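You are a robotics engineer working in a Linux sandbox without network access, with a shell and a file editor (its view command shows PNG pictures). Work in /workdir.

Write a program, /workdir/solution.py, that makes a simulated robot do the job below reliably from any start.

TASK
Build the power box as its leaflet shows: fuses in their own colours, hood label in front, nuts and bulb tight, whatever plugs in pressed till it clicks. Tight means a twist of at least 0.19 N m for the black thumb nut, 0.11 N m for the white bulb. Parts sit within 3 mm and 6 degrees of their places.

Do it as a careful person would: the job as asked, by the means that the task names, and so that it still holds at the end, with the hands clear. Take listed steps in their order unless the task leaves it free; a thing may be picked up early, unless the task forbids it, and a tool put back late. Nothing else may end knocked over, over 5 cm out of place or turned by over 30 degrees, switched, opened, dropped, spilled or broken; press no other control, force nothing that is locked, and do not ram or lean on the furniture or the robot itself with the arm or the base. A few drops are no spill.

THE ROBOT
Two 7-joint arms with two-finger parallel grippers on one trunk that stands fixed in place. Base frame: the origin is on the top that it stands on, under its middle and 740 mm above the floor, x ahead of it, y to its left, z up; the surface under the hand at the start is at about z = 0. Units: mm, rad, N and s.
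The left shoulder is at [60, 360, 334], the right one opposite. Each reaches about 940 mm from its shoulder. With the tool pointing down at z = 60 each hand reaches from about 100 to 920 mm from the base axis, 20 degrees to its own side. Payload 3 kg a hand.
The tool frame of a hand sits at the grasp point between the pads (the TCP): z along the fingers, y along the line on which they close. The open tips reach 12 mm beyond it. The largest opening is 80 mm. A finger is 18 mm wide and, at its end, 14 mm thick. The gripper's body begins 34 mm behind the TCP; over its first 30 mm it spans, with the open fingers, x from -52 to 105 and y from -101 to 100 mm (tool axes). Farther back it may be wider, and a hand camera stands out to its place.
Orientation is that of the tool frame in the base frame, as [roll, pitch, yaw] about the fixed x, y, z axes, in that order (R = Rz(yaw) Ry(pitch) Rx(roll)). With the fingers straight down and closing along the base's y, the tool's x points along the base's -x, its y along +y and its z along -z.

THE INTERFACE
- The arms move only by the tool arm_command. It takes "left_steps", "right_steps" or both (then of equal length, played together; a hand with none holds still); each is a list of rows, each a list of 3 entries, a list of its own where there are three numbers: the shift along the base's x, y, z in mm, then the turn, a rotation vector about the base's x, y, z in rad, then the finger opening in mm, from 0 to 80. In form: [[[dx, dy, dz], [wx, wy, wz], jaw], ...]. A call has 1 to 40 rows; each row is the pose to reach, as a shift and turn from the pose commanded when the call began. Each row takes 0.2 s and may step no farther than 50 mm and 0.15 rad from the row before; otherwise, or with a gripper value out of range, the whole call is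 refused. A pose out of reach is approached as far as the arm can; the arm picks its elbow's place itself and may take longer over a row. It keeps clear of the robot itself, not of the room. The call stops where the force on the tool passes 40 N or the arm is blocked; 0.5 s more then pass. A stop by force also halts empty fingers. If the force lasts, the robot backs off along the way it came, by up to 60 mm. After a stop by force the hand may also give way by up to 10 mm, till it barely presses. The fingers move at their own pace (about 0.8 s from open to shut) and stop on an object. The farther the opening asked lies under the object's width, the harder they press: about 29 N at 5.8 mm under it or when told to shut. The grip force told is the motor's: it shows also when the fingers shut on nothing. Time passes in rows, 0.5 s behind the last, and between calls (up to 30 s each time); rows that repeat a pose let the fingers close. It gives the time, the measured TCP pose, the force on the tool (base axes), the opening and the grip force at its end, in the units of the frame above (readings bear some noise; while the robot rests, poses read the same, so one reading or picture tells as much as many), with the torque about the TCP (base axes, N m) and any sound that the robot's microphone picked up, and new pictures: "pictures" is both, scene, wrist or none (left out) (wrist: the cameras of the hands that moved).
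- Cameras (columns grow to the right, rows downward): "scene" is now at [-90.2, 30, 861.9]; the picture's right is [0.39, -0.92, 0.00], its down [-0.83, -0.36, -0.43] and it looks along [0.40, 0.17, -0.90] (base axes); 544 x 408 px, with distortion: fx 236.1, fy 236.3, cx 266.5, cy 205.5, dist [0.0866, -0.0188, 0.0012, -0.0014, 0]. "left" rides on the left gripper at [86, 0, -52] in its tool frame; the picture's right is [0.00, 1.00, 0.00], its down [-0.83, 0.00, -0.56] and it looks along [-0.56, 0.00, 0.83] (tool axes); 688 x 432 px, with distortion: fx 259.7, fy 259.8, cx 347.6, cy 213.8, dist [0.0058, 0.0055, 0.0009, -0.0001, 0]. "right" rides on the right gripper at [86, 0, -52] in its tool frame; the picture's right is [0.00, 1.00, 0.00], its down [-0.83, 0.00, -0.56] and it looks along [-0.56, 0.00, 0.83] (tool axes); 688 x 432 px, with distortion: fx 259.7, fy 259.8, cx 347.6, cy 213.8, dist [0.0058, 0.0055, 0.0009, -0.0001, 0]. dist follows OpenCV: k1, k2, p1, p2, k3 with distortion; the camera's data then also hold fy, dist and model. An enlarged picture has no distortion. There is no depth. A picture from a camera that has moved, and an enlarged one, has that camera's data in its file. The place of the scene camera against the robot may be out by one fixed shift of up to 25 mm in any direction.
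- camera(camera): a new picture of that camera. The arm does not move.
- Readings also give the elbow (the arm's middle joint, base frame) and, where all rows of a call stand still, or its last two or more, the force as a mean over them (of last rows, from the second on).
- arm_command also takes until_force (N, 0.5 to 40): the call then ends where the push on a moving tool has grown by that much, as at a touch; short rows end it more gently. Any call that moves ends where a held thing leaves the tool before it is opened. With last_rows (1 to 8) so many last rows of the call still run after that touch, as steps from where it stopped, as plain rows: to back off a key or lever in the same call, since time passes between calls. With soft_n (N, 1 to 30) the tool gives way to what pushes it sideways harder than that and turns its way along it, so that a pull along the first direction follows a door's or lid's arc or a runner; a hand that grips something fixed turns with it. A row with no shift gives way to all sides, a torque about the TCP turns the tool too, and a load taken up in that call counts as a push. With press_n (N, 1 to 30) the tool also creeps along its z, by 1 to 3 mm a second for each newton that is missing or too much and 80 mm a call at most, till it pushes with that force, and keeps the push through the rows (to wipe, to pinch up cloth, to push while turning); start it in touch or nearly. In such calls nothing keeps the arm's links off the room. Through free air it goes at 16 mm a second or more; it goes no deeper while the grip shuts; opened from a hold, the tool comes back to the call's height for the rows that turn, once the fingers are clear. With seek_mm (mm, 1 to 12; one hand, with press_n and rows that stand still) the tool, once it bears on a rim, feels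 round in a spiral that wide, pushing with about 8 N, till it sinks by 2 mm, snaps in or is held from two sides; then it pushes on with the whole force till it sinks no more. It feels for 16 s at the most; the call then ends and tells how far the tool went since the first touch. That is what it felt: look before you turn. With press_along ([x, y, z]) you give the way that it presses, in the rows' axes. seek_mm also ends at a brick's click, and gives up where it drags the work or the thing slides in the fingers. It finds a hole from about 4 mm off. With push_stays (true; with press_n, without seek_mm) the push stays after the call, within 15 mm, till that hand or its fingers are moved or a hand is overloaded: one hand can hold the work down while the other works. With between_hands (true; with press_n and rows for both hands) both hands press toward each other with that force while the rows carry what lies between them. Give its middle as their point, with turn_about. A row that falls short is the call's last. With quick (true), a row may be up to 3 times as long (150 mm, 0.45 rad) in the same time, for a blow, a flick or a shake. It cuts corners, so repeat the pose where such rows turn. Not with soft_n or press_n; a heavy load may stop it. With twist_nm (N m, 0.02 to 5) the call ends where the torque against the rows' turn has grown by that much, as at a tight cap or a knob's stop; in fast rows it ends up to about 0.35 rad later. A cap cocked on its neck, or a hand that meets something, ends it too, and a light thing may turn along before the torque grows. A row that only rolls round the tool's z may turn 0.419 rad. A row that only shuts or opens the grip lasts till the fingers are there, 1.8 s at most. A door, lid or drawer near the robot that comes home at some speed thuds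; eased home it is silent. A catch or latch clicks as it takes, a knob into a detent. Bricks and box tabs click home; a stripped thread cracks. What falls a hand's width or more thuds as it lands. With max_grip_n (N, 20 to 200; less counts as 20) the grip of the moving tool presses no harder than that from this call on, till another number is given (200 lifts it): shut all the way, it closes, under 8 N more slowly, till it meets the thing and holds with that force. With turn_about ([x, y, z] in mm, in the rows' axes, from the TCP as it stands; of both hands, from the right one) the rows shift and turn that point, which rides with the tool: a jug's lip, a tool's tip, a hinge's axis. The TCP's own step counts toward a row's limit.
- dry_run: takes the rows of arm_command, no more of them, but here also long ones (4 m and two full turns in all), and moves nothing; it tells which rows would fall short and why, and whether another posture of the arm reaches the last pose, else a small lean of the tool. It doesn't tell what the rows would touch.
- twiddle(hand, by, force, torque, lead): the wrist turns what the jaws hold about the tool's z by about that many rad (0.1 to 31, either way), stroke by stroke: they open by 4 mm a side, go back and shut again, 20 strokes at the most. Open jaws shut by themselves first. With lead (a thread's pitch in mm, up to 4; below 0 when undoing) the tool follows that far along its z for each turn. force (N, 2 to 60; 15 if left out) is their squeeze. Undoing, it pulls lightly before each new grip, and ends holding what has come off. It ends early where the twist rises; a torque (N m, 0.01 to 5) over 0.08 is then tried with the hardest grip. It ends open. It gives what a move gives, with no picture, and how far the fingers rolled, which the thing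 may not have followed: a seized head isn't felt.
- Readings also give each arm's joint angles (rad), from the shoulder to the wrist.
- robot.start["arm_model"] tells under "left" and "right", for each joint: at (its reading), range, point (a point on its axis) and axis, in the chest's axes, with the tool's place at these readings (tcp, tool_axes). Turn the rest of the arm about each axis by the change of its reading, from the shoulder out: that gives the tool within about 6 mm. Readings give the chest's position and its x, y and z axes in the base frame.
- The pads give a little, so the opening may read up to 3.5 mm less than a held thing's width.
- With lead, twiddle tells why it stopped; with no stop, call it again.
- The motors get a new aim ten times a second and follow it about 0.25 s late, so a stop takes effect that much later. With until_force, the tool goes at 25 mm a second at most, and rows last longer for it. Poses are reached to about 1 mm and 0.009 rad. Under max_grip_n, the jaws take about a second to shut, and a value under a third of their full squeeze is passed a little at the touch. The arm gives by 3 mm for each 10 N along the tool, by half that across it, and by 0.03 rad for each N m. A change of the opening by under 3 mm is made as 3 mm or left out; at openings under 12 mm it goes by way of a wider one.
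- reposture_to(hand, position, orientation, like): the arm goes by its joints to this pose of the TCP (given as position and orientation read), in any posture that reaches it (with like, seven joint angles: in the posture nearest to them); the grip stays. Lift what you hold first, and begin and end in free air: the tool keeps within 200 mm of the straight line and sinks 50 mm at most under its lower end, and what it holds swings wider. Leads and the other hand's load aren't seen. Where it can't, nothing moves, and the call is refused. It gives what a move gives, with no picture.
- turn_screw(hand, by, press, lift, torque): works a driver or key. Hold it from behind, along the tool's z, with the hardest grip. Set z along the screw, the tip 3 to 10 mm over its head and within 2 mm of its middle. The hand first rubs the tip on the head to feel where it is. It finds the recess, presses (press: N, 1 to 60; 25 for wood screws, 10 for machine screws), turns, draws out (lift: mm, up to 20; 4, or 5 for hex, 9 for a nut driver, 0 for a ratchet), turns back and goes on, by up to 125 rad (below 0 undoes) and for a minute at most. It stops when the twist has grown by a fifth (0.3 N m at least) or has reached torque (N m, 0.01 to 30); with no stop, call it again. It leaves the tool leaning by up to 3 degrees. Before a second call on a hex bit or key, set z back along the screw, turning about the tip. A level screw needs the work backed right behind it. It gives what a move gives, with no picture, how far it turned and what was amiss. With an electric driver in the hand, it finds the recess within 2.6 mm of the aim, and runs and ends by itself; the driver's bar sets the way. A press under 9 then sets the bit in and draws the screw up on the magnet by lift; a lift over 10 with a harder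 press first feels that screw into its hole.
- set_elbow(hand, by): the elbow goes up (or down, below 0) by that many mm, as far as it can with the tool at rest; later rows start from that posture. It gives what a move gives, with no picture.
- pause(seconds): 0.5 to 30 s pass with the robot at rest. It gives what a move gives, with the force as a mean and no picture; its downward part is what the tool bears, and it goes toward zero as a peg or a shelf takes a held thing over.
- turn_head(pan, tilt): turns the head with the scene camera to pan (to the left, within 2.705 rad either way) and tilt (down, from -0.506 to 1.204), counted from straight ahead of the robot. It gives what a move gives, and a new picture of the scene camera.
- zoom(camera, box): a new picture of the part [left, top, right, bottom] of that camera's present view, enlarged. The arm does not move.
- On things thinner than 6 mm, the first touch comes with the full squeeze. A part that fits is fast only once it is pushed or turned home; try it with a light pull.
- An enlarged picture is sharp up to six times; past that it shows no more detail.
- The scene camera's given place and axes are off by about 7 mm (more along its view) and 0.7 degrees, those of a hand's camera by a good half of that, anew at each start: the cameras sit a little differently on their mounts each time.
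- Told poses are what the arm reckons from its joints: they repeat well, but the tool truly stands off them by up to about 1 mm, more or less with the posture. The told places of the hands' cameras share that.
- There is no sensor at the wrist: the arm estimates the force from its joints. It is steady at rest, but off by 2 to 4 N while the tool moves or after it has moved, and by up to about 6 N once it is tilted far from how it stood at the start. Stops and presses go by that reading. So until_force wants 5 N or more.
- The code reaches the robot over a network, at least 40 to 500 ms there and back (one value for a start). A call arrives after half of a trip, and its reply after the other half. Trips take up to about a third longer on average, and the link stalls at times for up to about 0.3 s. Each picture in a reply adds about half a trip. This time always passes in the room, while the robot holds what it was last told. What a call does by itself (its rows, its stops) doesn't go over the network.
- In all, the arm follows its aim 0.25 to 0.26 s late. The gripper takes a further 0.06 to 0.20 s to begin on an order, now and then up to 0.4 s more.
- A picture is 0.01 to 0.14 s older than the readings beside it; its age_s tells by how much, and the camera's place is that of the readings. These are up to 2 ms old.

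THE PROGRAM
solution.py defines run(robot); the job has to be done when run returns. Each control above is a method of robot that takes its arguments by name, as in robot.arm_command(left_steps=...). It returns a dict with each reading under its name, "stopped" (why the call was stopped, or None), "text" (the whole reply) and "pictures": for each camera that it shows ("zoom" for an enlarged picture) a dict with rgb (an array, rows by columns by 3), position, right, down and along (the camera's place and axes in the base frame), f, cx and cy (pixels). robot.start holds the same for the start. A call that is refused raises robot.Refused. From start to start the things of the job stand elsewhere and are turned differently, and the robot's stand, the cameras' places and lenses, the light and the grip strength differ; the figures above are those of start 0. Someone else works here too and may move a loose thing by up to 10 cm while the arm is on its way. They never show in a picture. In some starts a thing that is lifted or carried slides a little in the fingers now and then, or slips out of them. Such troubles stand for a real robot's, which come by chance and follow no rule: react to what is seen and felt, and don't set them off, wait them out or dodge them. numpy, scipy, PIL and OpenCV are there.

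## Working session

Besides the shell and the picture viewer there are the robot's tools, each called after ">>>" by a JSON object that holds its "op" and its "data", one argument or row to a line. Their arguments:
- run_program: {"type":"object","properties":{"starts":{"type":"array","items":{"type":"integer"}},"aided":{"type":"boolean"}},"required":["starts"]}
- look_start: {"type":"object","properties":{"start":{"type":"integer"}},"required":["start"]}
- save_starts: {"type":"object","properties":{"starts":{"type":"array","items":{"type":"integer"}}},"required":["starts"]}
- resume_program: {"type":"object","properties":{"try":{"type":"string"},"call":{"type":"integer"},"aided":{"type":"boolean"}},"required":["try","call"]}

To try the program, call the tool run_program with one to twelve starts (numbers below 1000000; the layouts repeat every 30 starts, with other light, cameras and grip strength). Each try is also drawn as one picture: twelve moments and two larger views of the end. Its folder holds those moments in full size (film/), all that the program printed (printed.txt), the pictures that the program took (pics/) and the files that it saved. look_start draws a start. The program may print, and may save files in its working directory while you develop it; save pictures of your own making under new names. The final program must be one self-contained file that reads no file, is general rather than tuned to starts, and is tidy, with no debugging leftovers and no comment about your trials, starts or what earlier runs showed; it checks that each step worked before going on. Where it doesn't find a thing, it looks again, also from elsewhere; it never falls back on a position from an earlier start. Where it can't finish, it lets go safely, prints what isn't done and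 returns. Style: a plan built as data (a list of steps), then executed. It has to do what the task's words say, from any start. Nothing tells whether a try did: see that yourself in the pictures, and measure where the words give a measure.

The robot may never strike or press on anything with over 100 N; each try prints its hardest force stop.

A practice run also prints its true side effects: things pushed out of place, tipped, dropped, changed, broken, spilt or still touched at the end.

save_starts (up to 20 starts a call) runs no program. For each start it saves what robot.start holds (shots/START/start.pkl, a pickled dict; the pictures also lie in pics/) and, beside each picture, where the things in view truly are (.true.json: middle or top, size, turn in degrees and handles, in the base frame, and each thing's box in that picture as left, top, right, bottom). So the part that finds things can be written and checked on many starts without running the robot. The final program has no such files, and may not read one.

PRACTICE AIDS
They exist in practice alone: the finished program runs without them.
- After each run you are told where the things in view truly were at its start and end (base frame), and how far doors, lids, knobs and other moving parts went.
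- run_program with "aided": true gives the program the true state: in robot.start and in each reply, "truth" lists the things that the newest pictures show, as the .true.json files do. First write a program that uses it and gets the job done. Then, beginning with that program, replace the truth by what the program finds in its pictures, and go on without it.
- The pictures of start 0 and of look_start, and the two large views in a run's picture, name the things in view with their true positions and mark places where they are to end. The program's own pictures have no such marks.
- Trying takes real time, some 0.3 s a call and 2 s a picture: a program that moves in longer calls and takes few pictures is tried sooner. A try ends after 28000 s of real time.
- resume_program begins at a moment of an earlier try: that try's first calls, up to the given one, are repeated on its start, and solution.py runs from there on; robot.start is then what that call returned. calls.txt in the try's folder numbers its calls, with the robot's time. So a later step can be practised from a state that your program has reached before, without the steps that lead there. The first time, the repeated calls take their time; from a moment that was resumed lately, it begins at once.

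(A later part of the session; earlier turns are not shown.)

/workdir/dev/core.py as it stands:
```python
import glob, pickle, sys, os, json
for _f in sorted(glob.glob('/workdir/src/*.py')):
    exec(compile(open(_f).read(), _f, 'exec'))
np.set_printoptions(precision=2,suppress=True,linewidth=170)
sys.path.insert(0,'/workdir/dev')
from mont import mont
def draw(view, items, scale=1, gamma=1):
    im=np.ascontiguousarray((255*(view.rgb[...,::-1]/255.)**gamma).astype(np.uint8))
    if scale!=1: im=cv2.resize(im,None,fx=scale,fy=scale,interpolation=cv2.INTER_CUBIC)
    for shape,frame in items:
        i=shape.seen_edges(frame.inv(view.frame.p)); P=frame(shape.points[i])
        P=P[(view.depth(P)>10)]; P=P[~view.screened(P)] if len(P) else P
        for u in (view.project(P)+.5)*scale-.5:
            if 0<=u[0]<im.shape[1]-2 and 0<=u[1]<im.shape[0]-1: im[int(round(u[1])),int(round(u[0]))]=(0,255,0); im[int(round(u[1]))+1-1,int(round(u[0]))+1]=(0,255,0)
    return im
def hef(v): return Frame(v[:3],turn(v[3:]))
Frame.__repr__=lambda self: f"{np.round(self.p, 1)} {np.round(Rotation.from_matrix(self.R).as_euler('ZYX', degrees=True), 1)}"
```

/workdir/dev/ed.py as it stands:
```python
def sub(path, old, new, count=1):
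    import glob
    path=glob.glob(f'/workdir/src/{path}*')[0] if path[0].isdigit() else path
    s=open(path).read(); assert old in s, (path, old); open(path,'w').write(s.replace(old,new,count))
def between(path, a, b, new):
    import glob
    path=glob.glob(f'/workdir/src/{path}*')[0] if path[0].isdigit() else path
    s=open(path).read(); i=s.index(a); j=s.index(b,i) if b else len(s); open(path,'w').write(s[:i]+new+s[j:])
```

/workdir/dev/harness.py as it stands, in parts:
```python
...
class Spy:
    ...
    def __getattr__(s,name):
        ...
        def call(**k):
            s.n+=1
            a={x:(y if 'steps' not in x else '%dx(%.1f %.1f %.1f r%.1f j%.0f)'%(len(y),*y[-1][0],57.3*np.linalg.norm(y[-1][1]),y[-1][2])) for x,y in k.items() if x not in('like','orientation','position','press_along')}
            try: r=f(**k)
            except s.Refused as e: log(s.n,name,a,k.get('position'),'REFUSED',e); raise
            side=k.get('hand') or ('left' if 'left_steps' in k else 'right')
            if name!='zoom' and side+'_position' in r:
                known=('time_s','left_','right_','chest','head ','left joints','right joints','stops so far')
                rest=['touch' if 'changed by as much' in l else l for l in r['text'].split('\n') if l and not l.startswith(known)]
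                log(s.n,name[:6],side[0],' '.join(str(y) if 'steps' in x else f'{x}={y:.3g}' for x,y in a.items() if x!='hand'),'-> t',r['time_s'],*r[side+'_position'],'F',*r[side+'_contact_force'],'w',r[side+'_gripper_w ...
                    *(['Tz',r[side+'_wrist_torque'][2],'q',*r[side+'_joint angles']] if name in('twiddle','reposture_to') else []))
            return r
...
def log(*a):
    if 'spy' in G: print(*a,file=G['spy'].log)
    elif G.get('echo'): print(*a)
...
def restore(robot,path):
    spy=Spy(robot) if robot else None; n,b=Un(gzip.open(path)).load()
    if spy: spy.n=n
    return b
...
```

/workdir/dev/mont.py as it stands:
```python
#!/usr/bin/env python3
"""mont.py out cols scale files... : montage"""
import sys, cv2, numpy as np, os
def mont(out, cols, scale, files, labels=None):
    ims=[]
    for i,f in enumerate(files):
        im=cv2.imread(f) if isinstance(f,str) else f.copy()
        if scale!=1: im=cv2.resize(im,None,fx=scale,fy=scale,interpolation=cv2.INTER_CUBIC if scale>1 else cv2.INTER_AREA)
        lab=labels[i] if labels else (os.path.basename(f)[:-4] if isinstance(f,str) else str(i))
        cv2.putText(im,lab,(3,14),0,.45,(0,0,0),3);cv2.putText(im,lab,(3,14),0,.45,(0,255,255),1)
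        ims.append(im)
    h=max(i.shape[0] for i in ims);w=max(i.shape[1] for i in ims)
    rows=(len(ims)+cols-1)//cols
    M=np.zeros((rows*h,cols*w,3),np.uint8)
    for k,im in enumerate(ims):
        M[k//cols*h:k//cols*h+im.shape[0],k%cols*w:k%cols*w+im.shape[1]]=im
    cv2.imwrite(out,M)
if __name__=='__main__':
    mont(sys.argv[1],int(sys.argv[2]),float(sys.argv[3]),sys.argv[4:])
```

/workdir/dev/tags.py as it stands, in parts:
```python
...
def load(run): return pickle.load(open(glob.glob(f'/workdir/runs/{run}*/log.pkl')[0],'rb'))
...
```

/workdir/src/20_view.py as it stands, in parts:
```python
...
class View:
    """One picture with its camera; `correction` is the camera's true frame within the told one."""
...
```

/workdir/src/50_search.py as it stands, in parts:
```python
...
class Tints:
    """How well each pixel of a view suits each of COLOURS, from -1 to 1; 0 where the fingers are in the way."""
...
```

```bash
cd /workdir && cat src/20_view.py; grep -n "COLOURS = " -A14 src/10_geometry.py
```

```text
# ---------------------------------------------------------------------------
# Pictures
# ---------------------------------------------------------------------------

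FAINT_EDGE = 0.08

# Bounds of log(red / green), log(blue / green) and log(brightness), each against the table's.
COLOURS = {
    "table": ((-0.07, 0.06), (-0.07, 0.06), (-0.5, 0.5)), "wood": ((0.05, 0.26), (-0.45, -0.07), (-0.9, 1)),
    "red": ((0.72, 9), (-0.4, 0.5), (-9, 9)), "orange": ((0.27, 1.0), (-9, -0.2), (-9, 9)),
    "yellow": ((-0.2, 0.28), (-9, -0.45), (-0.8, 9)), "green": ((-9, -0.16), (-0.8, 0.12), (-9, -0.2)),
    "blue": ((-9, -0.14), (0.3, 9), (-9, 9)), "white": ((-0.25, 0.08), (0.07, 0.36), (-0.3, 9)),
    "dark": ((-0.25, 0.12), (0.0, 0.38), (-9, -0.5)), "steel": ((-0.25, 0.08), (0.06, 0.38), (-9, 9))}
COLOURS["print"] = COLOURS["white"]


class View:
    """One picture with its camera; `correction` is the camera's true frame within the told one."""

    def __init__(self, picture, correction=Frame()):
        self.rgb = np.ascontiguousarray(picture["rgb"])
        u, _, vt = np.linalg.svd(np.array([picture["right"], picture["down"], picture["along"]], float).T)
        self.told = Frame(picture["position"], u @ vt)
        self.frame = self.told @ correction
        self.focal = np.array([picture["f"], picture.get("fy", picture["f"])], float)
        self.centre = np.array([picture["cx"], picture["cy"]], float)
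        self.dist = np.array(picture.get("dist", np.zeros(5)), float)
        self.size = np.array(self.rgb.shape[1::-1])
        self.screens = []

    @cached_property
    def tones(self):
        """Log colours, in which an edge between dark faces counts like one between bright faces."""
        return cv2.GaussianBlur(np.log(self.rgb.astype(np.float32) + 25), (0, 0), 0.8)

    @cached_property
    def grain(self):
        """The direction of the edge at each pixel as (cos, sin) of twice its normal's angle; zero off edges."""
        gx, gy = (cv2.Sobel(self.tones, cv2.CV_32F, *order, ksize=1) for order in ((1, 0), (0, 1)))
        power = (gx * gx + gy * gy).mean(-1)
        pooled = np.maximum(cv2.dilate(power, np.ones((5, 5))), 0) + FAINT_EDGE ** 2
        return np.dstack([(gx * gx - gy * gy).mean(-1), 2 * (gx * gy).mean(-1)]) / pooled[..., None]

    def depth(self, points):
        return (points - self.frame.p) @ self.frame.R[:, 2]

    def project(self, points):
        v = (np.asarray(points, float) - self.frame.p) @ self.frame.R
        n = np.clip(v[..., :2] / np.maximum(v[..., 2:], 1e-3), -2.2, 2.2)
        if self.dist.any():
            k1, k2, p1, p2, k3 = self.dist
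            x, y = n[..., 0], n[..., 1]
            r2 = x * x + y * y
            bulge = np.minimum(r2, 3.0)
            n = n * (1 + bulge * (k1 + bulge * (k2 + bulge * k3)))[..., None] + np.stack(
                [2 * p1 * x * y + p2 * (r2 + 2 * x * x), p1 * (r2 + 2 * y * y) + 2 * p2 * x * y], -1)
        return n * self.focal + self.centre

    def rays(self, pixels):
        n = ((np.asarray(pixels, float) - self.centre) / self.focal).reshape(-1, 1, 2)
        n = cv2.undistortPoints(n, np.eye(3), self.dist).reshape(-1, 2)
        return unit(np.c_[n, np.ones(len(n))] @ self.frame.R.T).reshape(*np.shape(pixels)[:-1], 3)

    def on_level(self, pixels, z):
        """Where the rays through these pixels meet the level plane at height z."""
        rays = self.rays(pixels)
        return self.frame.p + rays * (z - self.frame.p[2]) / np.minimum(rays[..., 2:], -1e-3)

    def inside(self, pixels, margin=0):
        x, y = np.moveaxis(pixels, -1, 0)
        return (np.minimum(x, y) >= margin) & (x <= self.size[0] - 1 - margin) & (y <= self.size[1] - 1 - margin)

    def cut(self, points, border):
        """The part of this view that holds the points, with so many mm around them."""
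        pixels, pad = self.project(points), 12 + border * self.focal[0] / max(self.depth(points).min(), 50)
        low = np.clip(pixels.min(0) - pad, 0, self.size - 8).astype(int)
        high = np.clip(pixels.max(0) + pad, low + 8, self.size).astype(int)
        part = object.__new__(View)
        vars(part).update(frame=self.frame, focal=self.focal, dist=self.dist, screens=self.screens, size=high - low,
                          centre=self.centre - low, rgb=self.rgb[low[1]:high[1], low[0]:high[0]])
        return part

    def screened(self, points, others=()):
        """Which points are behind the robot's fingers or one of the other (shape, frame) pairs."""
        hidden = np.zeros(len(points), bool)
        for shape, frame in [*self.screens, *others]:
            back = frame.inv
            hidden |= shape.hides(back(self.frame.p), back(points))
        return hidden


def sample(image, pixels):
    pixels = pixels.astype(np.float32)
    return cv2.remap(image, pixels[..., 0], pixels[..., 1], cv2.INTER_LINEAR, borderMode=cv2.BORDER_REPLICATE)


class Edges:
    """The edge points of a shape that show in one view, and how their pixels follow a step of the shape."""

    def __init__(self, shape, frame, view, others=()):
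        index = shape.seen_edges(frame.inv(view.frame.p))
        points = frame(shape.points[index])
        keep = view.inside(view.project(points), 3) & (view.depth(points) > 20)
        keep[keep] = ~view.screened(points[keep], others)
        index, self.points, self.view = index[keep], points[keep], view
        self.arms, self.weight = self.points - frame.p, shape.weight[index]
        self.pixels = view.project(self.points)
        self.along = unit(view.project(self.points + 0.1 * shape.tangents[index] @ frame.R.T) - self.pixels)
        self.across = self.along[:, ::-1] * (1, -1)
        slope = np.stack([((view.project(self.points + 0.1 * e) - self.pixels) * self.across).sum(1) * 10
                          for e in np.eye(3)], 1)
        self.rates = np.c_[slope, np.cross(self.arms, slope)]
        self.scale = view.focal[0] / view.depth(self.points)

    def scores(self, steps, blur):
        """How well the edges run along the picture's after each of these steps, give or take `blur` mm."""
        some = slice(None, None, len(self.points) // 150 + 1)
        grain = cv2.GaussianBlur(self.view.grain, (0, 0), max(1.0, blur * self.scale.mean()))
        moved = self.points[some] + steps[:, None, :3] + np.cross(steps[:, None, 3:], self.arms[some])
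        nx, ny = self.across[some].T
        agreement = (sample(grain, self.view.project(moved)) * np.c_[nx * nx - ny * ny, 2 * nx * ny]).sum(-1)
        return agreement @ self.weight[some] * some.step * max(1.0, blur * self.scale.mean())

    def probe(self, reach):
        """Reads the picture across each edge point, `reach` mm to either side."""
        half = int(np.clip(np.ceil(reach * self.scale.max()), 3, 60))
        line = self.pixels[:, None] + self.across[:, None] * np.arange(-half - 2, half + 3)[:, None]
        tones = sum(sample(self.view.tones, line + self.along[:, None] * s) for s in (-2, 0, 2)) / 3
        rise = np.sqrt(((tones[:, 2:] - tones[:, :-2]) ** 2).mean(-1))
        before, here, after = rise[:, :-2], rise[:, 1:-1], rise[:, 2:]
        self.peaks = np.where((here > before) & (here >= after), here ** 2 / (here ** 2 + FAINT_EDGE ** 2), 0)
        self.places = np.arange(-half, half + 1) + np.clip(
            0.5 * (before - after) / np.minimum(before - 2 * here + after, -1e-6), -1, 1)

    def match(self, step, spread):
        """After this step: the offset in pixels of the likeliest edge for each point, and its weight."""
        width = np.maximum(spread * self.scale, 0.7)[:, None]
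        merit = self.peaks * np.exp(-0.5 * ((self.places - (self.rates @ step)[:, None]) / width) ** 2)
        best = np.arange(len(merit)), merit.argmax(1)
        return self.places[best], merit[best] * self.weight


def doubt(shift, degrees, R=np.eye(3), pivot=(0, 0, 0)):
    """Covariance of a pose from its spreads along and about the axes R, which meet `pivot` away from its origin."""
    sigma = np.r_[np.broadcast_to(shift, 3), np.radians(np.broadcast_to(degrees, 3))]
    root = np.block([[R, cross_matrix(pivot) @ R], [0 * R, R]]) * sigma
    return root @ root.T


@dataclass
class Fit:
    """A fitted pose with its covariance, the share of its edges that were found, and how many show."""
    frame: Frame
    cov: np.ndarray
    support: float = 0.0
    shown: float = 0.0


def fit_edges(pairs, guess, cov, others=()):
    """The pose near `guess` at which the edges of the (shape, view) pairs lie on those in the pictures."""
    def edges_at(frame):
        return [e for e in (Edges(shape, frame, view, others) for shape, view in pairs) if len(e.points) > 3]

    frame, prior, root = guess, np.linalg.inv(cov), np.linalg.cholesky(cov)
    pairs = [(shape, view.cut(guess(shape.corners), 10 + 3 * np.sqrt(cov.max()))) for shape, view in pairs]
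    edges = edges_at(frame)
    if not edges:
        return Fit(guess, cov)
    spread = np.sqrt(np.mean(np.concatenate([((e.rates @ root) ** 2).sum(1) / e.scale ** 2 for e in edges])))
    draws, share = np.random.default_rng(0).normal(size=(1500, 6)), 1.0
    while spread * share > 0.8 and edges:
        steps = np.vstack([np.zeros(6), draws @ root.T * share * 1.2])
        total = steps + guess.step_to(frame)
        merit = sum(e.scores(steps, 0.3 * spread * share) for e in edges) / sum(e.weight.sum() for e in edges)
        frame = frame.nudged(steps[np.argmax(merit - 0.004 * (total @ prior * total).sum(1))])
        edges, share = edges_at(frame), share / 2
    for spread in (0.9, 0.5, 0.25, 0.15):
        edges = edges_at(frame)
        if not edges:
            return Fit(guess, cov)
        rates = np.vstack([e.rates for e in edges])
        trust = np.concatenate([0.1 / (0.4 ** 2 + (0.1 * e.scale) ** 2) for e in edges])
        step = np.zeros(6)
        for e in edges:
            e.probe(3 * spread)
        for _ in range(6):
            offsets, found = np.concatenate([e.match(step, spread) for e in edges], 1)
            information = rates.T @ (rates * (found * trust)[:, None]) + prior
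            step = np.linalg.solve(information, rates.T @ (found * trust * offsets) - prior @ guess.step_to(frame))
        support = sum(e.match(step, 0.3)[1].sum() for e in edges)
        frame = frame.nudged(step)
    shown = sum(e.weight.sum() for e in edges)
    return Fit(frame, np.linalg.inv(information), support / shown, shown)
```

```bash
cd /workdir && sed -n '176,181p;208,215p;836,842p;875,897p' runs/033_start6/log.txt | cut -c1-200; sed -n '1,3p;320,323p' runs/033_start6/calls.txt | cut -c1-400
```

```text
== state 0321 call 321
==== done red fuse into the red holder
== state 0321 call 321
-- take blue fuse [467.2 -66.1   6.3] [-93.3   0.8   0.5] right cost 0.3 jaw 15 [466.9 -66.4  33.3] [ -93.3    0.8 -179.5] cpu 21
322 repost r  -> t 518.3 466.8 -66.5 82.9 F -1.1 -1.8 0.2 w 14.4 0.1 Tz -0.09 q 0.571 0.328 0.049 2.398 -0.035 0.4 -0.864
323 arm_co r 1x(0.1 0.1 0.4 r0.2 j15) -> t 520.1 466.8 -66.2 83.9 F -0.6 -0.8 0.2 w 14.4 0.1
346 arm_co r 5x(-0.4 -1.0 0.0 r0.0 j0) press_n=24 -> t 549.4 353.1 -0.7 42.4 F -1.0 1.7 23.6 w 8.4 33.6 heard: snap
347 arm_co r 1x(0.0 0.0 0.0 r0.0 j15) -> t 551.0 352.9 -0.7 42.5 F 0.6 -0.2 0.6 w 14.4 0.1
348 arm_co r 1x(0.0 0.0 40.0 r0.0 j15) -> t 552.0 352.2 -3.7 72.8 F -1.2 -2.0 0.3 w 14.4 0.0
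!! SETBACK the arm didn't get where it was sent
== state 0348 call 348
==== done blue fuse into the blue holder
== state 0348 call 348
-- take relay [ 550.6 -157.8   -0.4] [-42.5  -0.1   0.3] right cost 0.0 jaw 34 [ 550.4 -157.9   31.6] [ -42.5   -0.1 -179.7] cpu 24
978 arm_co r 1x(0.0 0.0 40.0 r0.0 j22) -> t 1717.6 316.1 78.0 175.3 F -0.9 -0.2 -2.3 w 21.8 0.0
!! SETBACK the arm didn't get where it was sent
== state 0978 call 978
==== done hood on, label in front
== state 0978 call 978
-- take plug [ 457.9 -225.6    3.8] [-94.1   1.    0.6] right cost 0.0 jaw 32 [ 457.5 -226.2   39.8] [ -34.5    0.  -178.9] cpu 120
979 arm_co r 7x(0.0 0.0 259.0 r0.0 j22) -> t 1720.9 316.0 77.8 434.5 F -0.6 -0.3 0.5 w 21.8 0.1
1009 arm_co r 5x(-0.1 -0.8 0.0 r0.0 j0) press_n=30 -> t 1762.2 312.0 -14.1 167.0 F -7.7 0.0 28.7 w 24.7 34.6
1010 arm_co r 1x(0.0 0.0 0.0 r0.0 j31) -> t 1764.1 312.1 -14.4 166.6 F -1.3 -0.3 2.1 w 30.7 0.1
1011 arm_co r 1x(0.0 0.0 40.0 r0.0 j31) -> t 1765.1 312.1 -17.3 194.9 F 1.0 -0.8 1.1 w 30.7 0.1
!! SETBACK the arm didn't get where it was sent
== state 1011 call 1011
-- touch plug [311.1 -13.2 130.5] [-76.9  -0.    0.3] cpu 122
1012 arm_co r 1x(0.0 0.0 30.0 r0.0 j31) -> t 1766.7 311.8 -17.7 225.0 F -1.6 -0.8 1.2 w 30.7 0.2
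1013 repost r  -> t 1769.4 310.8 -13.3 233.6 F -1.6 -0.3 0.4 w 30.7 0.0 Tz -0.19 q 0.855 -0.211 0.091 2.587 0.026 0.768 -0.644
1014 arm_co r 1x(0.0 0.0 0.0 r0.0 j0) -> t 1770.9 310.8 -13.3 233.5 F -1.6 -0.3 0.3 w 0.0 26.6
1015 arm_co r 1x(0.1 0.1 0.4 r0.1 j0) -> t 1771.9 310.9 -13.3 233.5 F -1.7 -0.4 0.3 w 0.0 26.6
   fit touch plug 0.62 n403 [-1.1 -1.2 -8.   1.1  0.1 -0.1] 
1017 arm_co r 2x(-1.1 -1.1 -45.5 r0.1 j0) -> t 1773.7 309.8 -13.7 188.6 F -1.5 -0.9 2.0 w 0.0 26.0
1018 arm_co r 7x(0.0 -0.7 -18.6 r0.1 j0) until_force=6 -> t 1775.8 310.1 -14.4 176.7 F -0.7 0.2 2.4 w 0.0 26.3 touch
1019 arm_co r 3x(-0.3 0.0 -6.7 r0.4 j0) until_force=6 -> t 1777.1 310.3 -14.2 176.7 F -0.9 0.0 0.9 w 0.0 26.1 touch
1020 arm_co r 5x(0.0 0.0 0.0 r0.0 j0) press_n=16 -> t 1778.9 310.3 -14.0 176.4 F -1.8 -4.2 16.6 w 0.0 26.6
1021 arm_co r 5x(0.0 -0.2 0.0 r0.0 j0) press_n=24 -> t 1780.7 310.0 -14.3 175.7 F -2.9 -3.5 23.5 w 0.0 26.2 heard: snap
1022 arm_co r 2x(0.0 0.0 50.0 r0.0 j0) -> t 1782.1 309.8 -14.8 216.3 F -0.2 0.0 1.2 w 0.0 26.3
!! SETBACK the arm didn't get where it was sent
== state 1022 call 1022
==== done plug into MAIN
== state 1022 call 1022
-- take bulb [ 343.6 -285.9    7.1] [-20.8  -0.1  -0.6] right cost 1.0 jaw 51 [ 343.7 -285.3   53.1] [-170.8   -0.2 -179.4] cpu 123
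1023 arm_co r 3x(0.0 0.0 91.7 r0.0 j0) -> t 1784.3 309.8 -15.2 307.7 F -0.8 -0.9 2.6 w 0.0 26.5
1 1.5 s arm_command
2 2.9 s arm_command
3 5.2 s reposture_to
320 515.0 s arm_command
321 518.3 s reposture_to
322 520.1 s arm_command
323 520.4 s zoom
```

```bash
cd /workdir && ls runs/033_start6/s | grep -i "search_" | tr '\n' ' '; sed -n '476,532p' runs/033_start6/log.txt | cut -c1-170
```

```text
575 arm_co r 1x(0.0 0.0 0.0 r0.0 j66) -> t 900.9 313.5 117.2 99.9 F 1.5 -1.8 -0.2 w 65.5 0.0
576 arm_co r 1x(0.0 0.0 40.0 r0.0 j66) -> t 902.0 312.8 116.9 137.0 F -0.4 -3.1 0.9 w 65.5 0.1
   fit inspect chassis 0.66 n528 [ 0.4  0.1 -0.   0.  -0.   0. ] 
   fit inspect contact plate 0.53 0.53 n588 [-0.7  0.2  0.5 -0.5  0.2 -0. ] 
== state 0577 call 577
==== done contact plate over the studs
== state 0577 call 577
-- take thumb nut [432.9 109.8   0. ] [97.3  0.  -0.1] right cost 0.3 jaw 31 [432.8 109.8  15. ] [ 22.3  -0.1 180. ] cpu 51
578 repost r  -> t 909.2 433.2 109.4 130.1 F -0.4 0.1 0.6 w 65.5 0.1 Tz -0.22 q 0.84 0.435 0.059 2.039 -0.04 0.667 -2.608
579 arm_co r 1x(0.0 0.0 0.0 r0.0 j31) -> t 910.6 432.4 109.8 129.8 F -0.6 0.7 0.6 w 30.7 0.0
580 arm_co r 2x(0.4 -0.0 -64.8 r0.2 j31) -> t 911.9 433.5 109.1 65.2 F -1.8 1.3 0.7 w 30.7 0.0
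   fit examine chassis 0.43 n390 [ 1.3  0.3  0.3  0.1  0.1 -0.1] 
   fit examine thumb nut 0.73 n200 [ 0.1  0.8 -0.3  0.2 -0.2 -1.3] 
   search thumb nut 0.25 bonus 0.1 [436.4 107.3  -0.6] [97.7 -0.3 -1.8] [ 3.6 -2.4 -0.6  0.5 -1.6  0. ]
!! SETBACK the thumb nut isn't where it was
== state 0581 call 581
-- relocate thumb nut [432.9 109.8   0. ] [97.3  0.  -0.1] cpu 52
582 repost r  -> t 917.1 430.7 152.5 187.1 F -0.3 1.3 2.6 w 30.7 0.0 Tz -0.02 q 1.035 0.752 0.007 1.302 -0.295 1.618 -0.466
583 arm_co r 1x(0.5 0.1 0.5 r0.3 j31) -> t 918.1 431.8 152.6 188.4 F 0.2 0.6 2.6 w 30.7 0.0
   search thumb nut 0.87 bonus 0.08 [433.4 105.5   0.8] [-147.   -0.   -0.] 
-- take thumb nut [433.4 105.5   0.8] [-147.   -0.   -0.] right cost 0.3 jaw 31 [433.4 105.5  15.8] [-27.   0. 180.] cpu 53
588 repost r  -> t 923.8 432.8 104.8 65.9 F -2.6 -0.4 0.5 w 30.7 0.1 Tz -0.17 q 0.813 0.56 0.08 2.037 -0.086 0.545 -1.717
589 arm_co r 1x(0.6 0.7 -0.1 r0.2 j31) -> t 924.8 433.6 106.2 65.9 F -1.1 0.0 1.1 w 30.7 0.0
   fit examine chassis 0.47 n344 [-0.1 -0.2  0.  -0.2  0.1  0.1] 
   fit examine thumb nut 0.73 n197 [ 0.2 -0.3 -0.2 -0.1 -0.1  0.4] 
   search thumb nut 0.37 bonus 0.0 [397.1 178.2  12.3] [-28.9   0.   90. ] [-36.3  72.7  11.5  78.8 -43.5  -0. ]
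!! SETBACK the thumb nut lies otherwise than was thought
== state 0590 call 590
-- take thumb nut [455.8  55.6  -1.1] [30.  -0.3 -0.2] right cost 1.0 jaw 31 [455.7  55.6  13.9] [ 45.   -0.2 179.7] cpu 54
591 arm_co r 1x(0.0 0.0 28.7 r0.0 j31) -> t 927.7 434.2 105.5 94.2 F -2.1 -1.3 2.0 w 30.7 0.0
592 repost r  -> t 930.5 455.9 55.3 94.2 F -2.5 -1.0 2.1 w 30.7 0.1 Tz -0.05 q 0.709 0.452 0.098 2.135 -0.087 0.555 -3.058
593 arm_co r 1x(-0.2 0.3 -30.3 r0.2 j31) -> t 931.5 455.2 56.4 64.6 F -1.5 -0.5 2.4 w 30.7 0.1
   fit examine chassis 0.48 n214 [ 0.5  0.8  0.1  0.1 -0.  -0.1] 
   fit examine rack 0.81 n185 [-0.2  0.4 -0.  -0.3  0.  -0. ] 
   search thumb nut 0.59 bonus 0.08 [436.6 107.2  -0.5] [-1.3 -0.4 -0. ] [-19.3  51.6   0.6   0.   -0.    0. ]
!! SETBACK the thumb nut lies otherwise than was thought
== state 0594 call 594
-- take thumb nut [436.6 107.2  -0.5] [30.  -0.3 -0.2] right cost 1.0 jaw 31 [436.5 107.2  14.5] [ -30.    -0.4 -179.8] cpu 56
595 arm_co r 1x(0.0 0.0 29.3 r0.0 j31) -> t 934.4 455.9 55.8 92.9 F -1.0 0.0 1.0 w 30.7 0.1
596 repost r  -> t 937.3 436.2 106.8 94.2 F 1.1 -0.5 1.1 w 30.7 0.1 Tz -0.03 q 0.824 0.508 0.068 2.032 -0.065 0.604 -1.682
597 arm_co r 1x(0.3 0.4 -29.7 r0.2 j31) -> t 938.3 436.3 107.8 64.8 F -1.4 -0.2 0.9 w 30.7 0.1
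   fit examine chassis 0.50 n311 [ 1.  -0.7  1.1  0.1 -0.1 -0. ] 
   search thumb nut 0.27 bonus 0.1 [436.5 106.2  -0.3] [31.8 -0.9 -1.6] [-0.1 -1.   0.3 -0.9 -1.2 -0. ]
!! SETBACK the thumb nut isn't where it was
== state 0598 call 598
-- relocate thumb nut [436.6 107.2  -0.5] [30.  -0.3 -0.2] cpu 56
599 repost r  -> t 942.1 434.6 149.6 188.1 F -1.9 -1.2 3.9 w 30.7 0.1 Tz -0.09 q 1.019 0.745 0.023 1.312 -0.311 1.611 -0.468
600 arm_co r 1x(0.2 0.4 -0.5 r0.2 j31) -> t 943.1 435.3 150.0 186.8 F -2.4 -0.8 3.8 w 30.7 0.1
   search thumb nut 0.82 bonus 0.08 [453.3  53.7   0.5] [10.3 -0.1 -0. ] 
-- take thumb nut [453.3  53.7   0.5] [10.3 -0.1 -0. ] right cost 3.0 jaw 31 [453.3  53.7  20.5] [ -49.7   -0.  -180. ] cpu 59
605 repost r  -> t 949.6 453.7 53.6 70.9 F -2.2 0.0 0.6 w 30.7 0.1 Tz -0.16 q 0.744 0.497 0.065 2.135 -0.07 0.508 -1.408
606 arm_co r 1x(-0.4 0.1 -0.4 r0.4 j31) -> t 950.6 453.0 53.4 70.2 F -1.9 0.3 0.1 w 30.7 0.1
   fit examine chassis 0.58 n255 [-1.  -0.5 -0.7  0.   0.1 -0. ] 
   fit examine rack 0.59 n68 [-0.3 -0.2 -0.1 -0.  -0.   0. ] 
   search thumb nut 0.30 bonus -0.08 [454.9 105.9  21.7] [-135.5   -4.7   38.1] [  1.6  52.2  21.1 -30.  -23.8  -0. ]
!! SETBACK the thumb nut isn't where it was
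== state 0607 call 607
```

```bash
cd /workdir && ls runs/033_start6/s | head; ls runs/033_start6/pics | wc -l; ls runs/033_start6/pics | head -5;  ls runs/033_start6/ | wc -l; ls runs/033_start6/ | grep search | tr '\n' ' '
```

```text
580
1001_zoom.json
1001_zoom.png
1003_zoom.json
1003_zoom.png
1015_zoom.json
231
s0195_search_cell.jpg s0224_search_cell.jpg s0251_search_cell.jpg s0282_search_redfuse.jpg s0294_search_redfuse.jpg s0324_search_bluefuse.jpg s0353_search_relay.jpg s0413_search_relay.jpg s0465_search_relay.jpg s0471_search_relay.jpg s0474_search_relay.jpg s0512_search_chargerboard.jpg s0523_search_chargerboard.jpg s0551_search_contactplate.jpg s0581_search_thumbnut.jpg s0587_search_thumbnut.jpg s0590_search_thumbnut.jpg s0594_search_thumbnut.jpg s0598_search_thumbnut.jpg s0604_search_thumbnut.jpg s0607_search_thumbnut.jpg s0613_search_thumbnut.jpg s0616_search_thumbnut.jpg s0668_search_thumbnut.jpg s0674_search_thumbnut.jpg s0680_search_thumbnut.jpg s0691_search_thumbnut.jpg s0697_search_thumbnut.jpg s0708_search_thumbnut.jpg s0714_search_thumbnut.jpg s0729_search_thumbnut.jpg s0742_search_thumbnut.jpg s0749_search_thumbnut.jpg s0755_search_thumbnut.jpg s0761_search_thumbnut.jpg s0772_search_thumbnut.jpg s0778_search_thumbnut.jpg s0784_search_thumbnut.jpg s0795_search_thumbnut.jpg s0816_search_thumbnut.jpg s0822_search_thumbnut.jpg s0828_search_thumbnut.jpg s0839_search_thumbnut.jpg s0845_search_thumbnut.jpg s0851_search_thumbnut.jpg s0862_search_thumbnut.jpg s0868_search_thumbnut.jpg s0878_search_thumbnut.jpg s0884_search_thumbnut.jpg s0890_search_thumbnut.jpg s0893_search_thumbnut.jpg s0955_search_hood.jpg s0984_search_plug.jpg s1028_search_bulb.jpg 
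```

```bash
cd /workdir && rm -f dev/v/a.png; R=runs/033_start6; python dev/mont.py dev/v/a.png 3 0.6 $R/s0581_search_thumbnut.jpg $R/s0590_search_thumbnut.jpg $R/s0594_search_thumbnut.jpg $R/s0598_search_thumbnut.jpg $R/s0607_search_thumbnut.jpg $R/s0465_search_relay.jpg
```

```text
(no output)
```

View /workdir/dev/v/a.png

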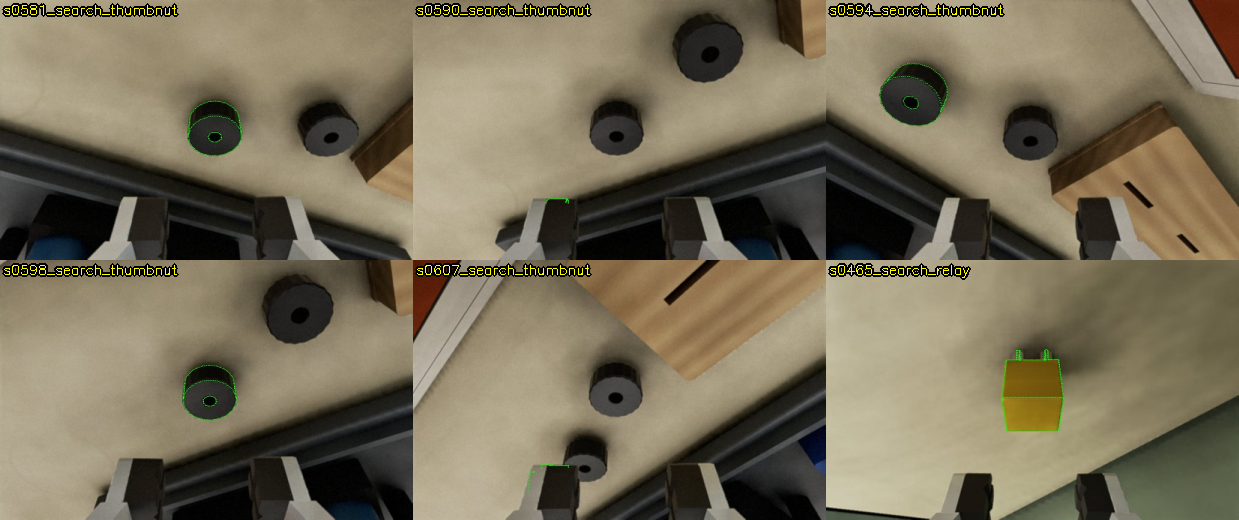

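```bash
cd /workdir && cat dev/tr.py; ls runs/033_start6/pics | grep -c png; ls runs/033_start6/pics | grep -E "^(58[0-9]|46[0-9])"; cat runs/033_start6/pics/581_zoom.json 2>/dev/null | head -c 600
```

```text
"""truth helpers"""
from core import *
KINDS={'chassis':CHASSIS,'cell':CELL,'red fuse':RED_FUSE,'blue fuse':BLUE_FUSE,'relay':RELAY,'board':BOARD,'plate':PLATE,'nut':NUT,'hood':HOOD,'plug':PLUG,'bulb':BULB}
def kind_of(n): return next(k for s,k in KINDS.items() if s in n)
def truth(s): return json.load(open(f'/workdir/shots/{s%30}/pics/000_scene.true.json'))['things']
def tframe(t):
    k=kind_of(t['name']); return k,flat(t['centre'][0],t['centre'][1],t['foot_top_z'][0],t['yaw'])
290
462_zoom.json
462_zoom.png
469_zoom.json
469_zoom.png
583_zoom.json
583_zoom.png
587_zoom.json
587_zoom.png
588_zoom.json
588_zoom.png
```

```bash
cd /workdir && R=runs/033_start6; grep -n REFUSED $R/log.txt | cut -c1-60 | head -5; sed -n '181,186p;574,590p' $R/calls.txt | tr '\n' ';'; ls $R/pics | grep png | sort -n | sed -n '1,400p' | tr '\n' ' ' | cut -c1-1500; grep -c REFUSED runs/030_start6/log.txt
```

```text
68:238 reposture_to {'hand': 'left'} [615.3049536553821, -74
627:715 reposture_to {'hand': 'right'} [370.0904432200007, 4
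629:717 reposture_to {'hand': 'right'} [370.0904432200007, 4
631:719 reposture_to {'hand': 'right'} [370.0904432200007, 4
633:721 reposture_to {'hand': 'right'} [370.0904432200007, 4
181 284.2 s arm_command;182 285.2 s arm_command;183 285.5 s zoom;184 291.2 s arm_command;185 294.3 s reposture_to;186 296.7 s reposture_to;574 900.9 s arm_command;575 902.0 s arm_command;576 902.3 s zoom;577 909.2 s reposture_to;578 910.6 s arm_command;579 911.9 s arm_command;580 912.2 s zoom;581 917.1 s reposture_to;582 918.1 s arm_command;583 918.4 s zoom;584 918.9 s zoom;585 919.3 s zoom;586 919.8 s zoom;587 923.8 s reposture_to;588 924.8 s arm_command;589 925.1 s zoom;590 927.7 s arm_command;213_zoom.png 227_zoom.png 230_zoom.png 238_zoom.png 242_zoom.png 243_zoom.png 246_zoom.png 254_zoom.png 258_zoom.png 262_zoom.png 269_zoom.png 278_zoom.png 283_zoom.png 288_zoom.png 291_zoom.png 297_zoom.png 301_zoom.png 302_zoom.png 306_zoom.png 315_zoom.png 320_zoom.png 333_zoom.png 337_zoom.png 344_zoom.png 348_zoom.png 349_zoom.png 352_zoom.png 365_zoom.png 368_zoom.png 373_zoom.png 377_zoom.png 379_zoom.png 382_zoom.png 395_zoom.png 399_zoom.png 405_zoom.png 409_zoom.png 410_zoom.png 413_zoom.png 418_zoom.png 420_zoom.png 426_zoom.png 428_zoom.png 435_zoom.png 441_zoom.png 446_zoom.png 459_zoom.png 462_zoom.png 469_zoom.png 473_zoom.png 474_zoom.png 477_zoom.png 484_zoom.png 486_zoom.png 493_zoom.png 495_zoom.png 500_zoom.png 505_zoom.png 510_zoom.png 513_zoom.png 516_zoom.png 517_zoom.png 518_zoom.png 519_zoom.png 522_zoom.png 525_zoom.png 533_zoom.png 537_zoom.png 538_zoom.png 541_zoom.png 547_zoom.png 549_zoom.png 558_zoom.png 559_zoom.png 560_zoom.png 561_zoom.png 573_zoom.png 576_zoom.png 583_zoom.png 587_zoom.png 588_zoom.png 592_zoom.png 602_zoom.png 605_zoom.png 612_zoom.png 617_zoom.png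 618_zoom.png 621_zoom.png 629_zoom.png 633_zoom.png 636_zoom.png 637_zoom.png 638_zoom.png 639_zoom.png 642_zoom.png 646_zoom.png 650_zoom.png 653_zoom.png 654_zoom.png 655_zoom.png 656_zoom.png 660_zoom.png 663_zoom.png 664_zoom.png 665_zoom.png 666_zoom.png 669_zoom.png 672_zoom.png 678_zoom.png 683_zoom.png 684_zoom.png 687_zoom.png 694_zoom.png 699_zoom.png 702_zoom.png 708_z
31
```

```bash
cd /workdir && python - <<'E'
import sys; sys.path.insert(0,'dev')
from ed import *
sub('dev/harness.py',"except s.Refused as e: log(s.n,name,a,k.get('position'),'REFUSED',e); raise","except s.Refused as e: s.n-=1; log(s.n,name[:6],k.get('hand'),np.round(k.get('position',0)),'REFUSED',str(e)[:60]); raise")
E
cat > dev/pic.py <<'E'
"""pictures of a run by the call number in calls.txt"""
from harness import *
from PIL import Image
def pic(run,n):
    zs=[int(l.split()[0]) for l in open(f'{run}/calls.txt') if 'zoom' in l]
    fs=sorted(glob.glob(f'{run}/pics/*_zoom.png'),key=lambda f:int(os.path.basename(f).split('_')[0]))
    f=fs[zs.index(n)-len(zs)]
    d=json.load(open(f[:-3]+'json')); d['rgb']=np.array(Image.open(f).convert('RGB')); return d
E
cat > dev/t.py <<'E'
from pic import *
R='/workdir/runs/033_start6'
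b=restore(None,R+'/state_0577.pkl')
print(b.table_colours.values())
ims=[]
for n,arm in ((580,1),(589,1),(464,0),(352,1)):
    p=pic(R,n); v=View(p); t=Tints(v,b.table_colours[b.arms[arm]])
    table=b.table_colours[b.arms[arm]]
    logs = np.log((cv2.GaussianBlur(v.rgb, (3, 3), 0) + np.float32(8)) / np.float32(table + 8))
    F=np.dstack([logs[..., 0] - logs[..., 1], logs[..., 2] - logs[..., 1], logs.max(-1)])
    for name,(x,y) in {580:dict(top=(340,232),side=(358,182),table=(150,100),shadow=(358,155)),589:dict(top=(320,232),side=(340,178),top2=(470,95),table=(150,100)),464:dict(top=(343,260),side=(343,195),table=(150,100),t2=(600,100)),352:dict(top=(343,260),side=(343,195),table=(150,100))}[n].items():
        print(n,name,v.rgb[y-2:y+3,x-2:x+3].mean((0,1)),F[y-2:y+3,x-2:x+3].mean((0,1)))
E
cd dev && python t.py; ls ../runs/033_start6/pics/583_zoom.json && cat ../runs/033_start6/pics/583_zoom.json
```

```text
dict_values([array([138., 127., 104.]), array([134., 122.,  98.])])
580 top [38.36 38.36 37.44] [-0.09  0.18 -0.84]
580 side [11.68 10.08  6.24] [-0.   -0.04 -1.96]
580 table [162.96 150.44 121.24] [-0.01  0.    0.2 ]
580 shadow [98.48 87.68 66.24] [ 0.02 -0.05 -0.29]
589 top [55.72 54.16 52.04] [-0.06  0.17 -0.57]
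589 side [9.96 7.96 4.48] [ 0.03 -0.05 -2.05]
589 top2 [37.84 37.12 35.88] [-0.07  0.18 -0.88]
589 table [172.24 160.52 134.04] [-0.02  0.03  0.29]
464 top [146.28 115.84  21.2 ] [ 0.14 -1.26  0.06]
464 side [114.72  85.56  12.52] [ 0.19 -1.33 -0.17]
464 table [180.8  172.04 142.48] [-0.03  0.01  0.3 ]
464 t2 [112.76 104.84  77.32] [-0.01 -0.09 -0.18]
352 top [182.16 158.44  77.84] [ 0.05 -0.46  0.29]
352 side [97.44 73.8   8.72] [ 0.17 -1.39 -0.3 ]
352 table [162.8  149.72 119.68] [-0.01 -0.01  0.19]
../runs/033_start6/pics/583_zoom.json
{"position": [455.9, -257.6, 112.6], "right": [-0.9978, 0.0666, -0.0007], "down": [0.0567, 0.8546, 0.5163], "along": [0.035, 0.5151, -0.8564], "f": 603.0, "cx": 332.5, "cy": 17.7, "age_s": 0.12}
```

```bash
cd /workdir && cat > dev/t.py <<'E'
from pic import *
R='/workdir/runs/033_start6'
ims=[]
import re
fs=sorted(glob.glob(R+'/s0*relay.jpg')); print([os.path.basename(f) for f in fs])
for n in (352,356,361,412,473):
    try: p=pic(R,n)
    except ValueError: print('no',n); continue
    cv2.imwrite('/workdir/dev/v/r%d.png'%n,p['rgb'][...,::-1])
E
cd dev && python t.py; sed -n '215,275p' ../runs/033_start6/log.txt | cut -c1-150
```

```text
['s0353_search_relay.jpg', 's0356_reach_for_relay.jpg', 's0362_check_hold_relay.jpg', 's0366_check_hold_relay.jpg', 's0375_check_hold_relay.jpg', 's0382_check_hold_relay.jpg', 's0391_check_hold_relay.jpg', 's0396_check_hold_relay.jpg', 's0401_set_down_relay.jpg', 's0413_search_relay.jpg', 's0416_reach_for_relay.jpg', 's0423_check_hold_relay.jpg', 's0427_check_hold_relay.jpg', 's0437_check_hold_relay.jpg', 's0446_check_hold_relay.jpg', 's0453_check_hold_relay.jpg', 's0457_check_hold_relay.jpg', 's0462_set_down_relay.jpg', 's0465_search_relay.jpg', 's0471_search_relay.jpg', 's0474_search_relay.jpg', 's0477_reach_for_relay.jpg',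 's0484_check_hold_relay.jpg', 's0488_check_hold_relay.jpg', 's0498_check_hold_relay.jpg']
no 356
-- take relay [ 550.6 -157.8   -0.4] [-42.5  -0.1   0.3] right cost 0.0 jaw 34 [ 550.4 -157.9   31.6] [ -42.5   -0.1 -179.7] cpu 24
349 arm_co r 1x(0.0 0.0 30.0 r0.0 j15) -> t 554.1 352.0 -4.3 102.6 F -0.4 0.1 0.6 w 14.4 0.0
350 repost r  -> t 557.0 551.0 -157.9 102.8 F -2.2 0.7 1.5 w 14.4 0.1 Tz -0.16 q 0.351 0.34 0.038 2.293 -0.028 0.506 -1.988
351 arm_co r 1x(0.0 0.0 0.0 r0.0 j34) -> t 558.2 550.9 -157.8 102.9 F -2.2 0.7 1.5 w 33.6 0.1
352 arm_co r 1x(-0.5 -0.1 -21.3 r0.3 j34) -> t 559.2 549.9 -158.0 81.5 F 0.0 0.5 -0.7 w 33.6 0.0
   fit examine rack 0.61 n269 [ 1.8 -0.7  0.7  0.2  0.4 -0. ] 
   search relay 0.68 bonus 0.1 [ 551.8 -159.4   -2.5] [-42.3  -0.8  -0.1] [ 1.2 -1.6 -2.1 -0.8 -0.3  0.2]
354 arm_co r 1x(1.6 -1.0 0.0 r1.2 j34) -> t 562.2 551.2 -159.4 81.4 F 0.3 -0.2 -0.3 w 33.6 0.1
355 arm_co r 1x(0.3 0.4 -29.9 r0.4 j34) -> t 563.2 551.7 -158.3 51.8 F 0.9 -0.9 1.9 w 33.6 0.1
   fit reach_for relay 0.59 n691 [ 0.1 -0.3  0.6 -0.   0.3  0.1] 
357 arm_co r 1x(-0.1 -1.1 0.3 r0.4 j34) -> t 564.8 551.8 -159.5 51.5 F -0.6 -1.1 -0.1 w 33.6 0.0
358 arm_co r 1x(-0.2 0.1 0.6 r0.4 j34) -> t 565.8 552.0 -159.4 52.5 F -1.2 -0.5 0.7 w 33.6 0.0
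359 arm_co r 3x(-0.4 0.0 -22.4 r0.3 j34) until_force=8 -> t 567.5 551.2 -159.6 30.4 F -0.9 -0.3 -0.1 w 33.6 0.0
360 arm_co r 1x(0.4 0.2 -0.3 r0.4 j34) -> t 568.5 552.0 -159.3 29.9 F -0.9 -0.6 0.7 w 33.6 0.0
361 arm_co r 1x(0.0 0.0 0.0 r0.0 j0) -> t 569.7 552.0 -159.3 29.8 F -0.9 -0.6 0.7 w 27.6 33.7
   fit check_hold relay 0.59 0.60 0.60 n364 [ 0.3  0.3  0.6 -0.2 -0.5  0.4] 
363 arm_co r 2x(0.0 0.0 50.0 r0.0 j0) -> t 571.6 551.5 -159.8 79.4 F 0.1 -2.1 -0.6 w 27.6 34.1
== state 0363 call 363
-- deliver  relay [ 551.9 -159.8   48.3] [-41.8  -1.1  -0.1] cpu 26
364 repost r  -> t 575.1 311.9 -0.7 146.2 F -2.2 -0.3 0.5 w 27.6 33.8 Tz -0.08 q -0.461 0.188 1.374 2.585 -0.361 0.56 -3.452
365 arm_co r 1x(0.3 0.5 -0.0 r0.2 j0) -> t 576.0 312.7 0.6 146.4 F -2.9 -1.8 0.8 w 27.6 34.0
   fit check_hold relay 0.38 0.61 0.61 n363 [ 1.1 -0.7 -0.1  0.7 -0.1 -0.2] 
   fit check_host chassis 0.70 0.70 n993 [0.2 1.2 1.3 0.1 0.1 0. ] 
368 arm_co r 1x(-1.4 1.3 1.0 r0.7 j0) -> t 578.5 311.4 1.2 147.0 F -2.6 -1.4 0.9 w 27.6 33.4
369 arm_co r 9x(-0.1 0.7 -82.1 r0.3 j0) until_force=8 -> t 582.6 310.8 2.5 64.6 F -1.7 -1.4 0.8 w 27.6 33.9
   fit enter chassis 0.77 n237 [ 1.2 -0.  -0.7 -0.2 -0.2 -0.1] 
371 arm_co r 1x(1.6 -0.6 -0.7 r0.3 j0) -> t 584.3 312.5 2.1 64.2 F 0.0 0.0 0.6 w 27.6 33.6
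372 arm_co r 4x(-0.1 -0.2 -16.8 r0.3 j0) until_force=6 -> t 585.8 312.4 2.0 60.6 F -1.0 0.2 0.9 w 27.6 33.9 touch
373 arm_co r 3x(0.0 -0.1 -13.2 r0.4 j0) until_force=6 -> t 586.9 312.4 1.8 60.5 F -1.2 0.0 1.8 w 27.6 34.2 touch
374 arm_co r 1x(0.0 0.0 5.0 r0.0 j0) -> t 588.0 312.5 1.7 65.8 F -0.5 -1.6 0.4 w 27.6 33.8
   fit check_hold relay 0.69 0.80 0.79 n208 [ 0.4  1.6  0.4 -2.6  0.1  0.7] 
376 arm_co r 1x(-0.5 -2.0 -1.9 r2.9 j0) until_force=8 -> t 589.6 312.2 0.0 63.7 F -0.4 -1.4 1.4 w 27.6 33.5
   fit enter chassis 0.80 n242 [ 0.2 -0.  -0.  -0.1 -0.  -0. ] 
378 arm_co r 4x(-0.1 -0.3 -16.7 r0.4 j0) until_force=6 -> t 591.6 312.4 0.0 60.2 F -1.0 0.0 2.3 w 27.6 34.3 touch
379 arm_co r 3x(-0.3 -0.3 -13.2 r0.4 j0) until_force=6 -> t 592.8 312.4 -0.1 60.3 F -1.7 1.5 1.3 w 27.6 33.9 touch
380 arm_co r 5x(0.0 0.0 0.0 r0.0 j0) press_n=10 seek_mm=3 -> t 601.5 312.2 -2.3 60.5 F 0.4 -1.5 1.1 w 27.6 34.1 the right tool went since the first to
381 arm_co r 1x(0.0 0.0 5.0 r0.0 j0) -> t 602.5 311.5 -2.5 65.4 F 0.2 -1.6 1.4 w 27.6 33.9
   fit check_hold relay 0.80 0.81 0.81 n220 [-0.  -0.1  0.2 -0.2 -0.   0. ] 
383 arm_co r 1x(0.7 2.2 -1.7 r0.6 j0) until_force=8 -> t 604.2 312.4 -0.4 63.3 F 0.3 0.4 2.0 w 27.6 34.0
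   fit enter chassis 0.80 n241 [-0.   0.1 -0.3 -0.   0.   0. ] 
385 arm_co r 1x(-0.2 0.3 -0.3 r0.2 j0) -> t 605.9 312.4 -0.4 63.3 F 0.3 0.3 2.0 w 27.6 34.3
386 arm_co r 1x(-0.2 0.3 -0.3 r0.2 j0) -> t 606.9 311.9 0.8 63.2 F 0.4 0.0 1.7 w 27.6 34.6
387 arm_co r 4x(0.3 -0.9 -16.7 r0.4 j0) until_force=6 -> t 608.2 312.2 0.2 60.3 F -1.5 -2.2 1.7 w 27.6 33.9 touch
388 arm_co r 3x(-0.0 -0.3 -13.8 r0.3 j0) until_force=6 -> t 609.5 312.2 0.3 60.3 F -0.5 -2.2 1.6 w 27.6 34.4 touch
389 arm_co r 5x(0.0 0.0 0.0 r0.0 j0) press_n=10 seek_mm=5 -> t 617.0 312.7 -1.9 60.0 F -3.9 -0.8 2.3 w 27.6 33.7 the right tool went since the first t
390 arm_co r 1x(0.0 0.0 5.0 r0.0 j0) -> t 618.0 313.1 -1.8 65.2 F -1.8 -1.3 0.8 w 27.6 34.2
   fit check_hold relay 0.77 0.79 0.79 n224 [-0.1 -0.   0.1 -0.3  0.   0. ] 
-- put_aside   cpu 28
-- set_down right cost 0.0 jaw 34 [ 639.  -124.1   30.4] [  -0.8   -1.8 -179.9] cpu 29
392 arm_co r 6x(0.0 0.0 205.0 r0.0 j0) -> t 621.6 312.5 -2.5 269.6 F -2.3 -0.1 1.5 w 27.6 34.1
393 repost r  -> t 624.2 460.0 -33.9 190.7 F -2.4 -0.9 1.6 w 27.6 33.9 Tz -0.11 q -0.403 0.377 1.082 2.192 -0.251 0.948 -3.049
394 repost r  -> t 626.9 639.4 -123.6 269.6 F 0.2 0.8 0.9 w 27.6 34.4 Tz 0.08 q 0.337 0.278 0.056 1.873 -0.031 0.967 -2.717
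395 arm_co r 5x(-0.4 -0.5 -189.2 r0.3 j0) -> t 628.7 639.0 -124.5 81.1 F -0.4 0.3 2.6 w 27.6 33.6
   fit check_hold relay 0.36 0.62 0.62 n361 [-1.3  0.8 -0.4  0.  -2.1 -0.6] 
397 arm_co r 18x(1.7 -0.4 -53.4 r2.4 j0) until_force=6 -> t 634.0 640.9 -124.8 29.5 F -2.3 0.0 0.3 w 27.6 33.6 touch
398 arm_co r 1x(-0.2 -0.1 -1.8 r0.6 j0) until_force=6 -> t 635.1 640.7 -124.6 29.6 F -3.1 -1.4 4.4 w 27.6 34.7
399 arm_co r 1x(0.0 0.0 0.0 r0.0 j34) -> t 636.8 640.7 -124.5 29.6 F -2.2 -0.9 0.7 w 34.6 0.1
400 arm_co r 1x(0.0 0.0 40.0 r0.0 j34) -> t 637.8 640.1 -125.0 68.0 F 0.7 -0.9 0.8 w 34.6 0.0
   fit set_down relay 0.68 n350 [-0.2  0.9 -2.1  0.1 -2.1  0. ] 
!! SETBACK the relay didn't go in
== state 0401 call 401
```

```bash
cd /workdir && rm -f dev/v/a.png; R=runs/033_start6; python dev/mont.py dev/v/a.png 3 0.6 dev/v/r352.png dev/v/r412.png dev/v/r473.png $R/s0356_reach_for_relay.jpg $R/s0382_check_hold_relay.jpg $R/s0488_check_hold_relay.jpg
```

```text
(no output)
```

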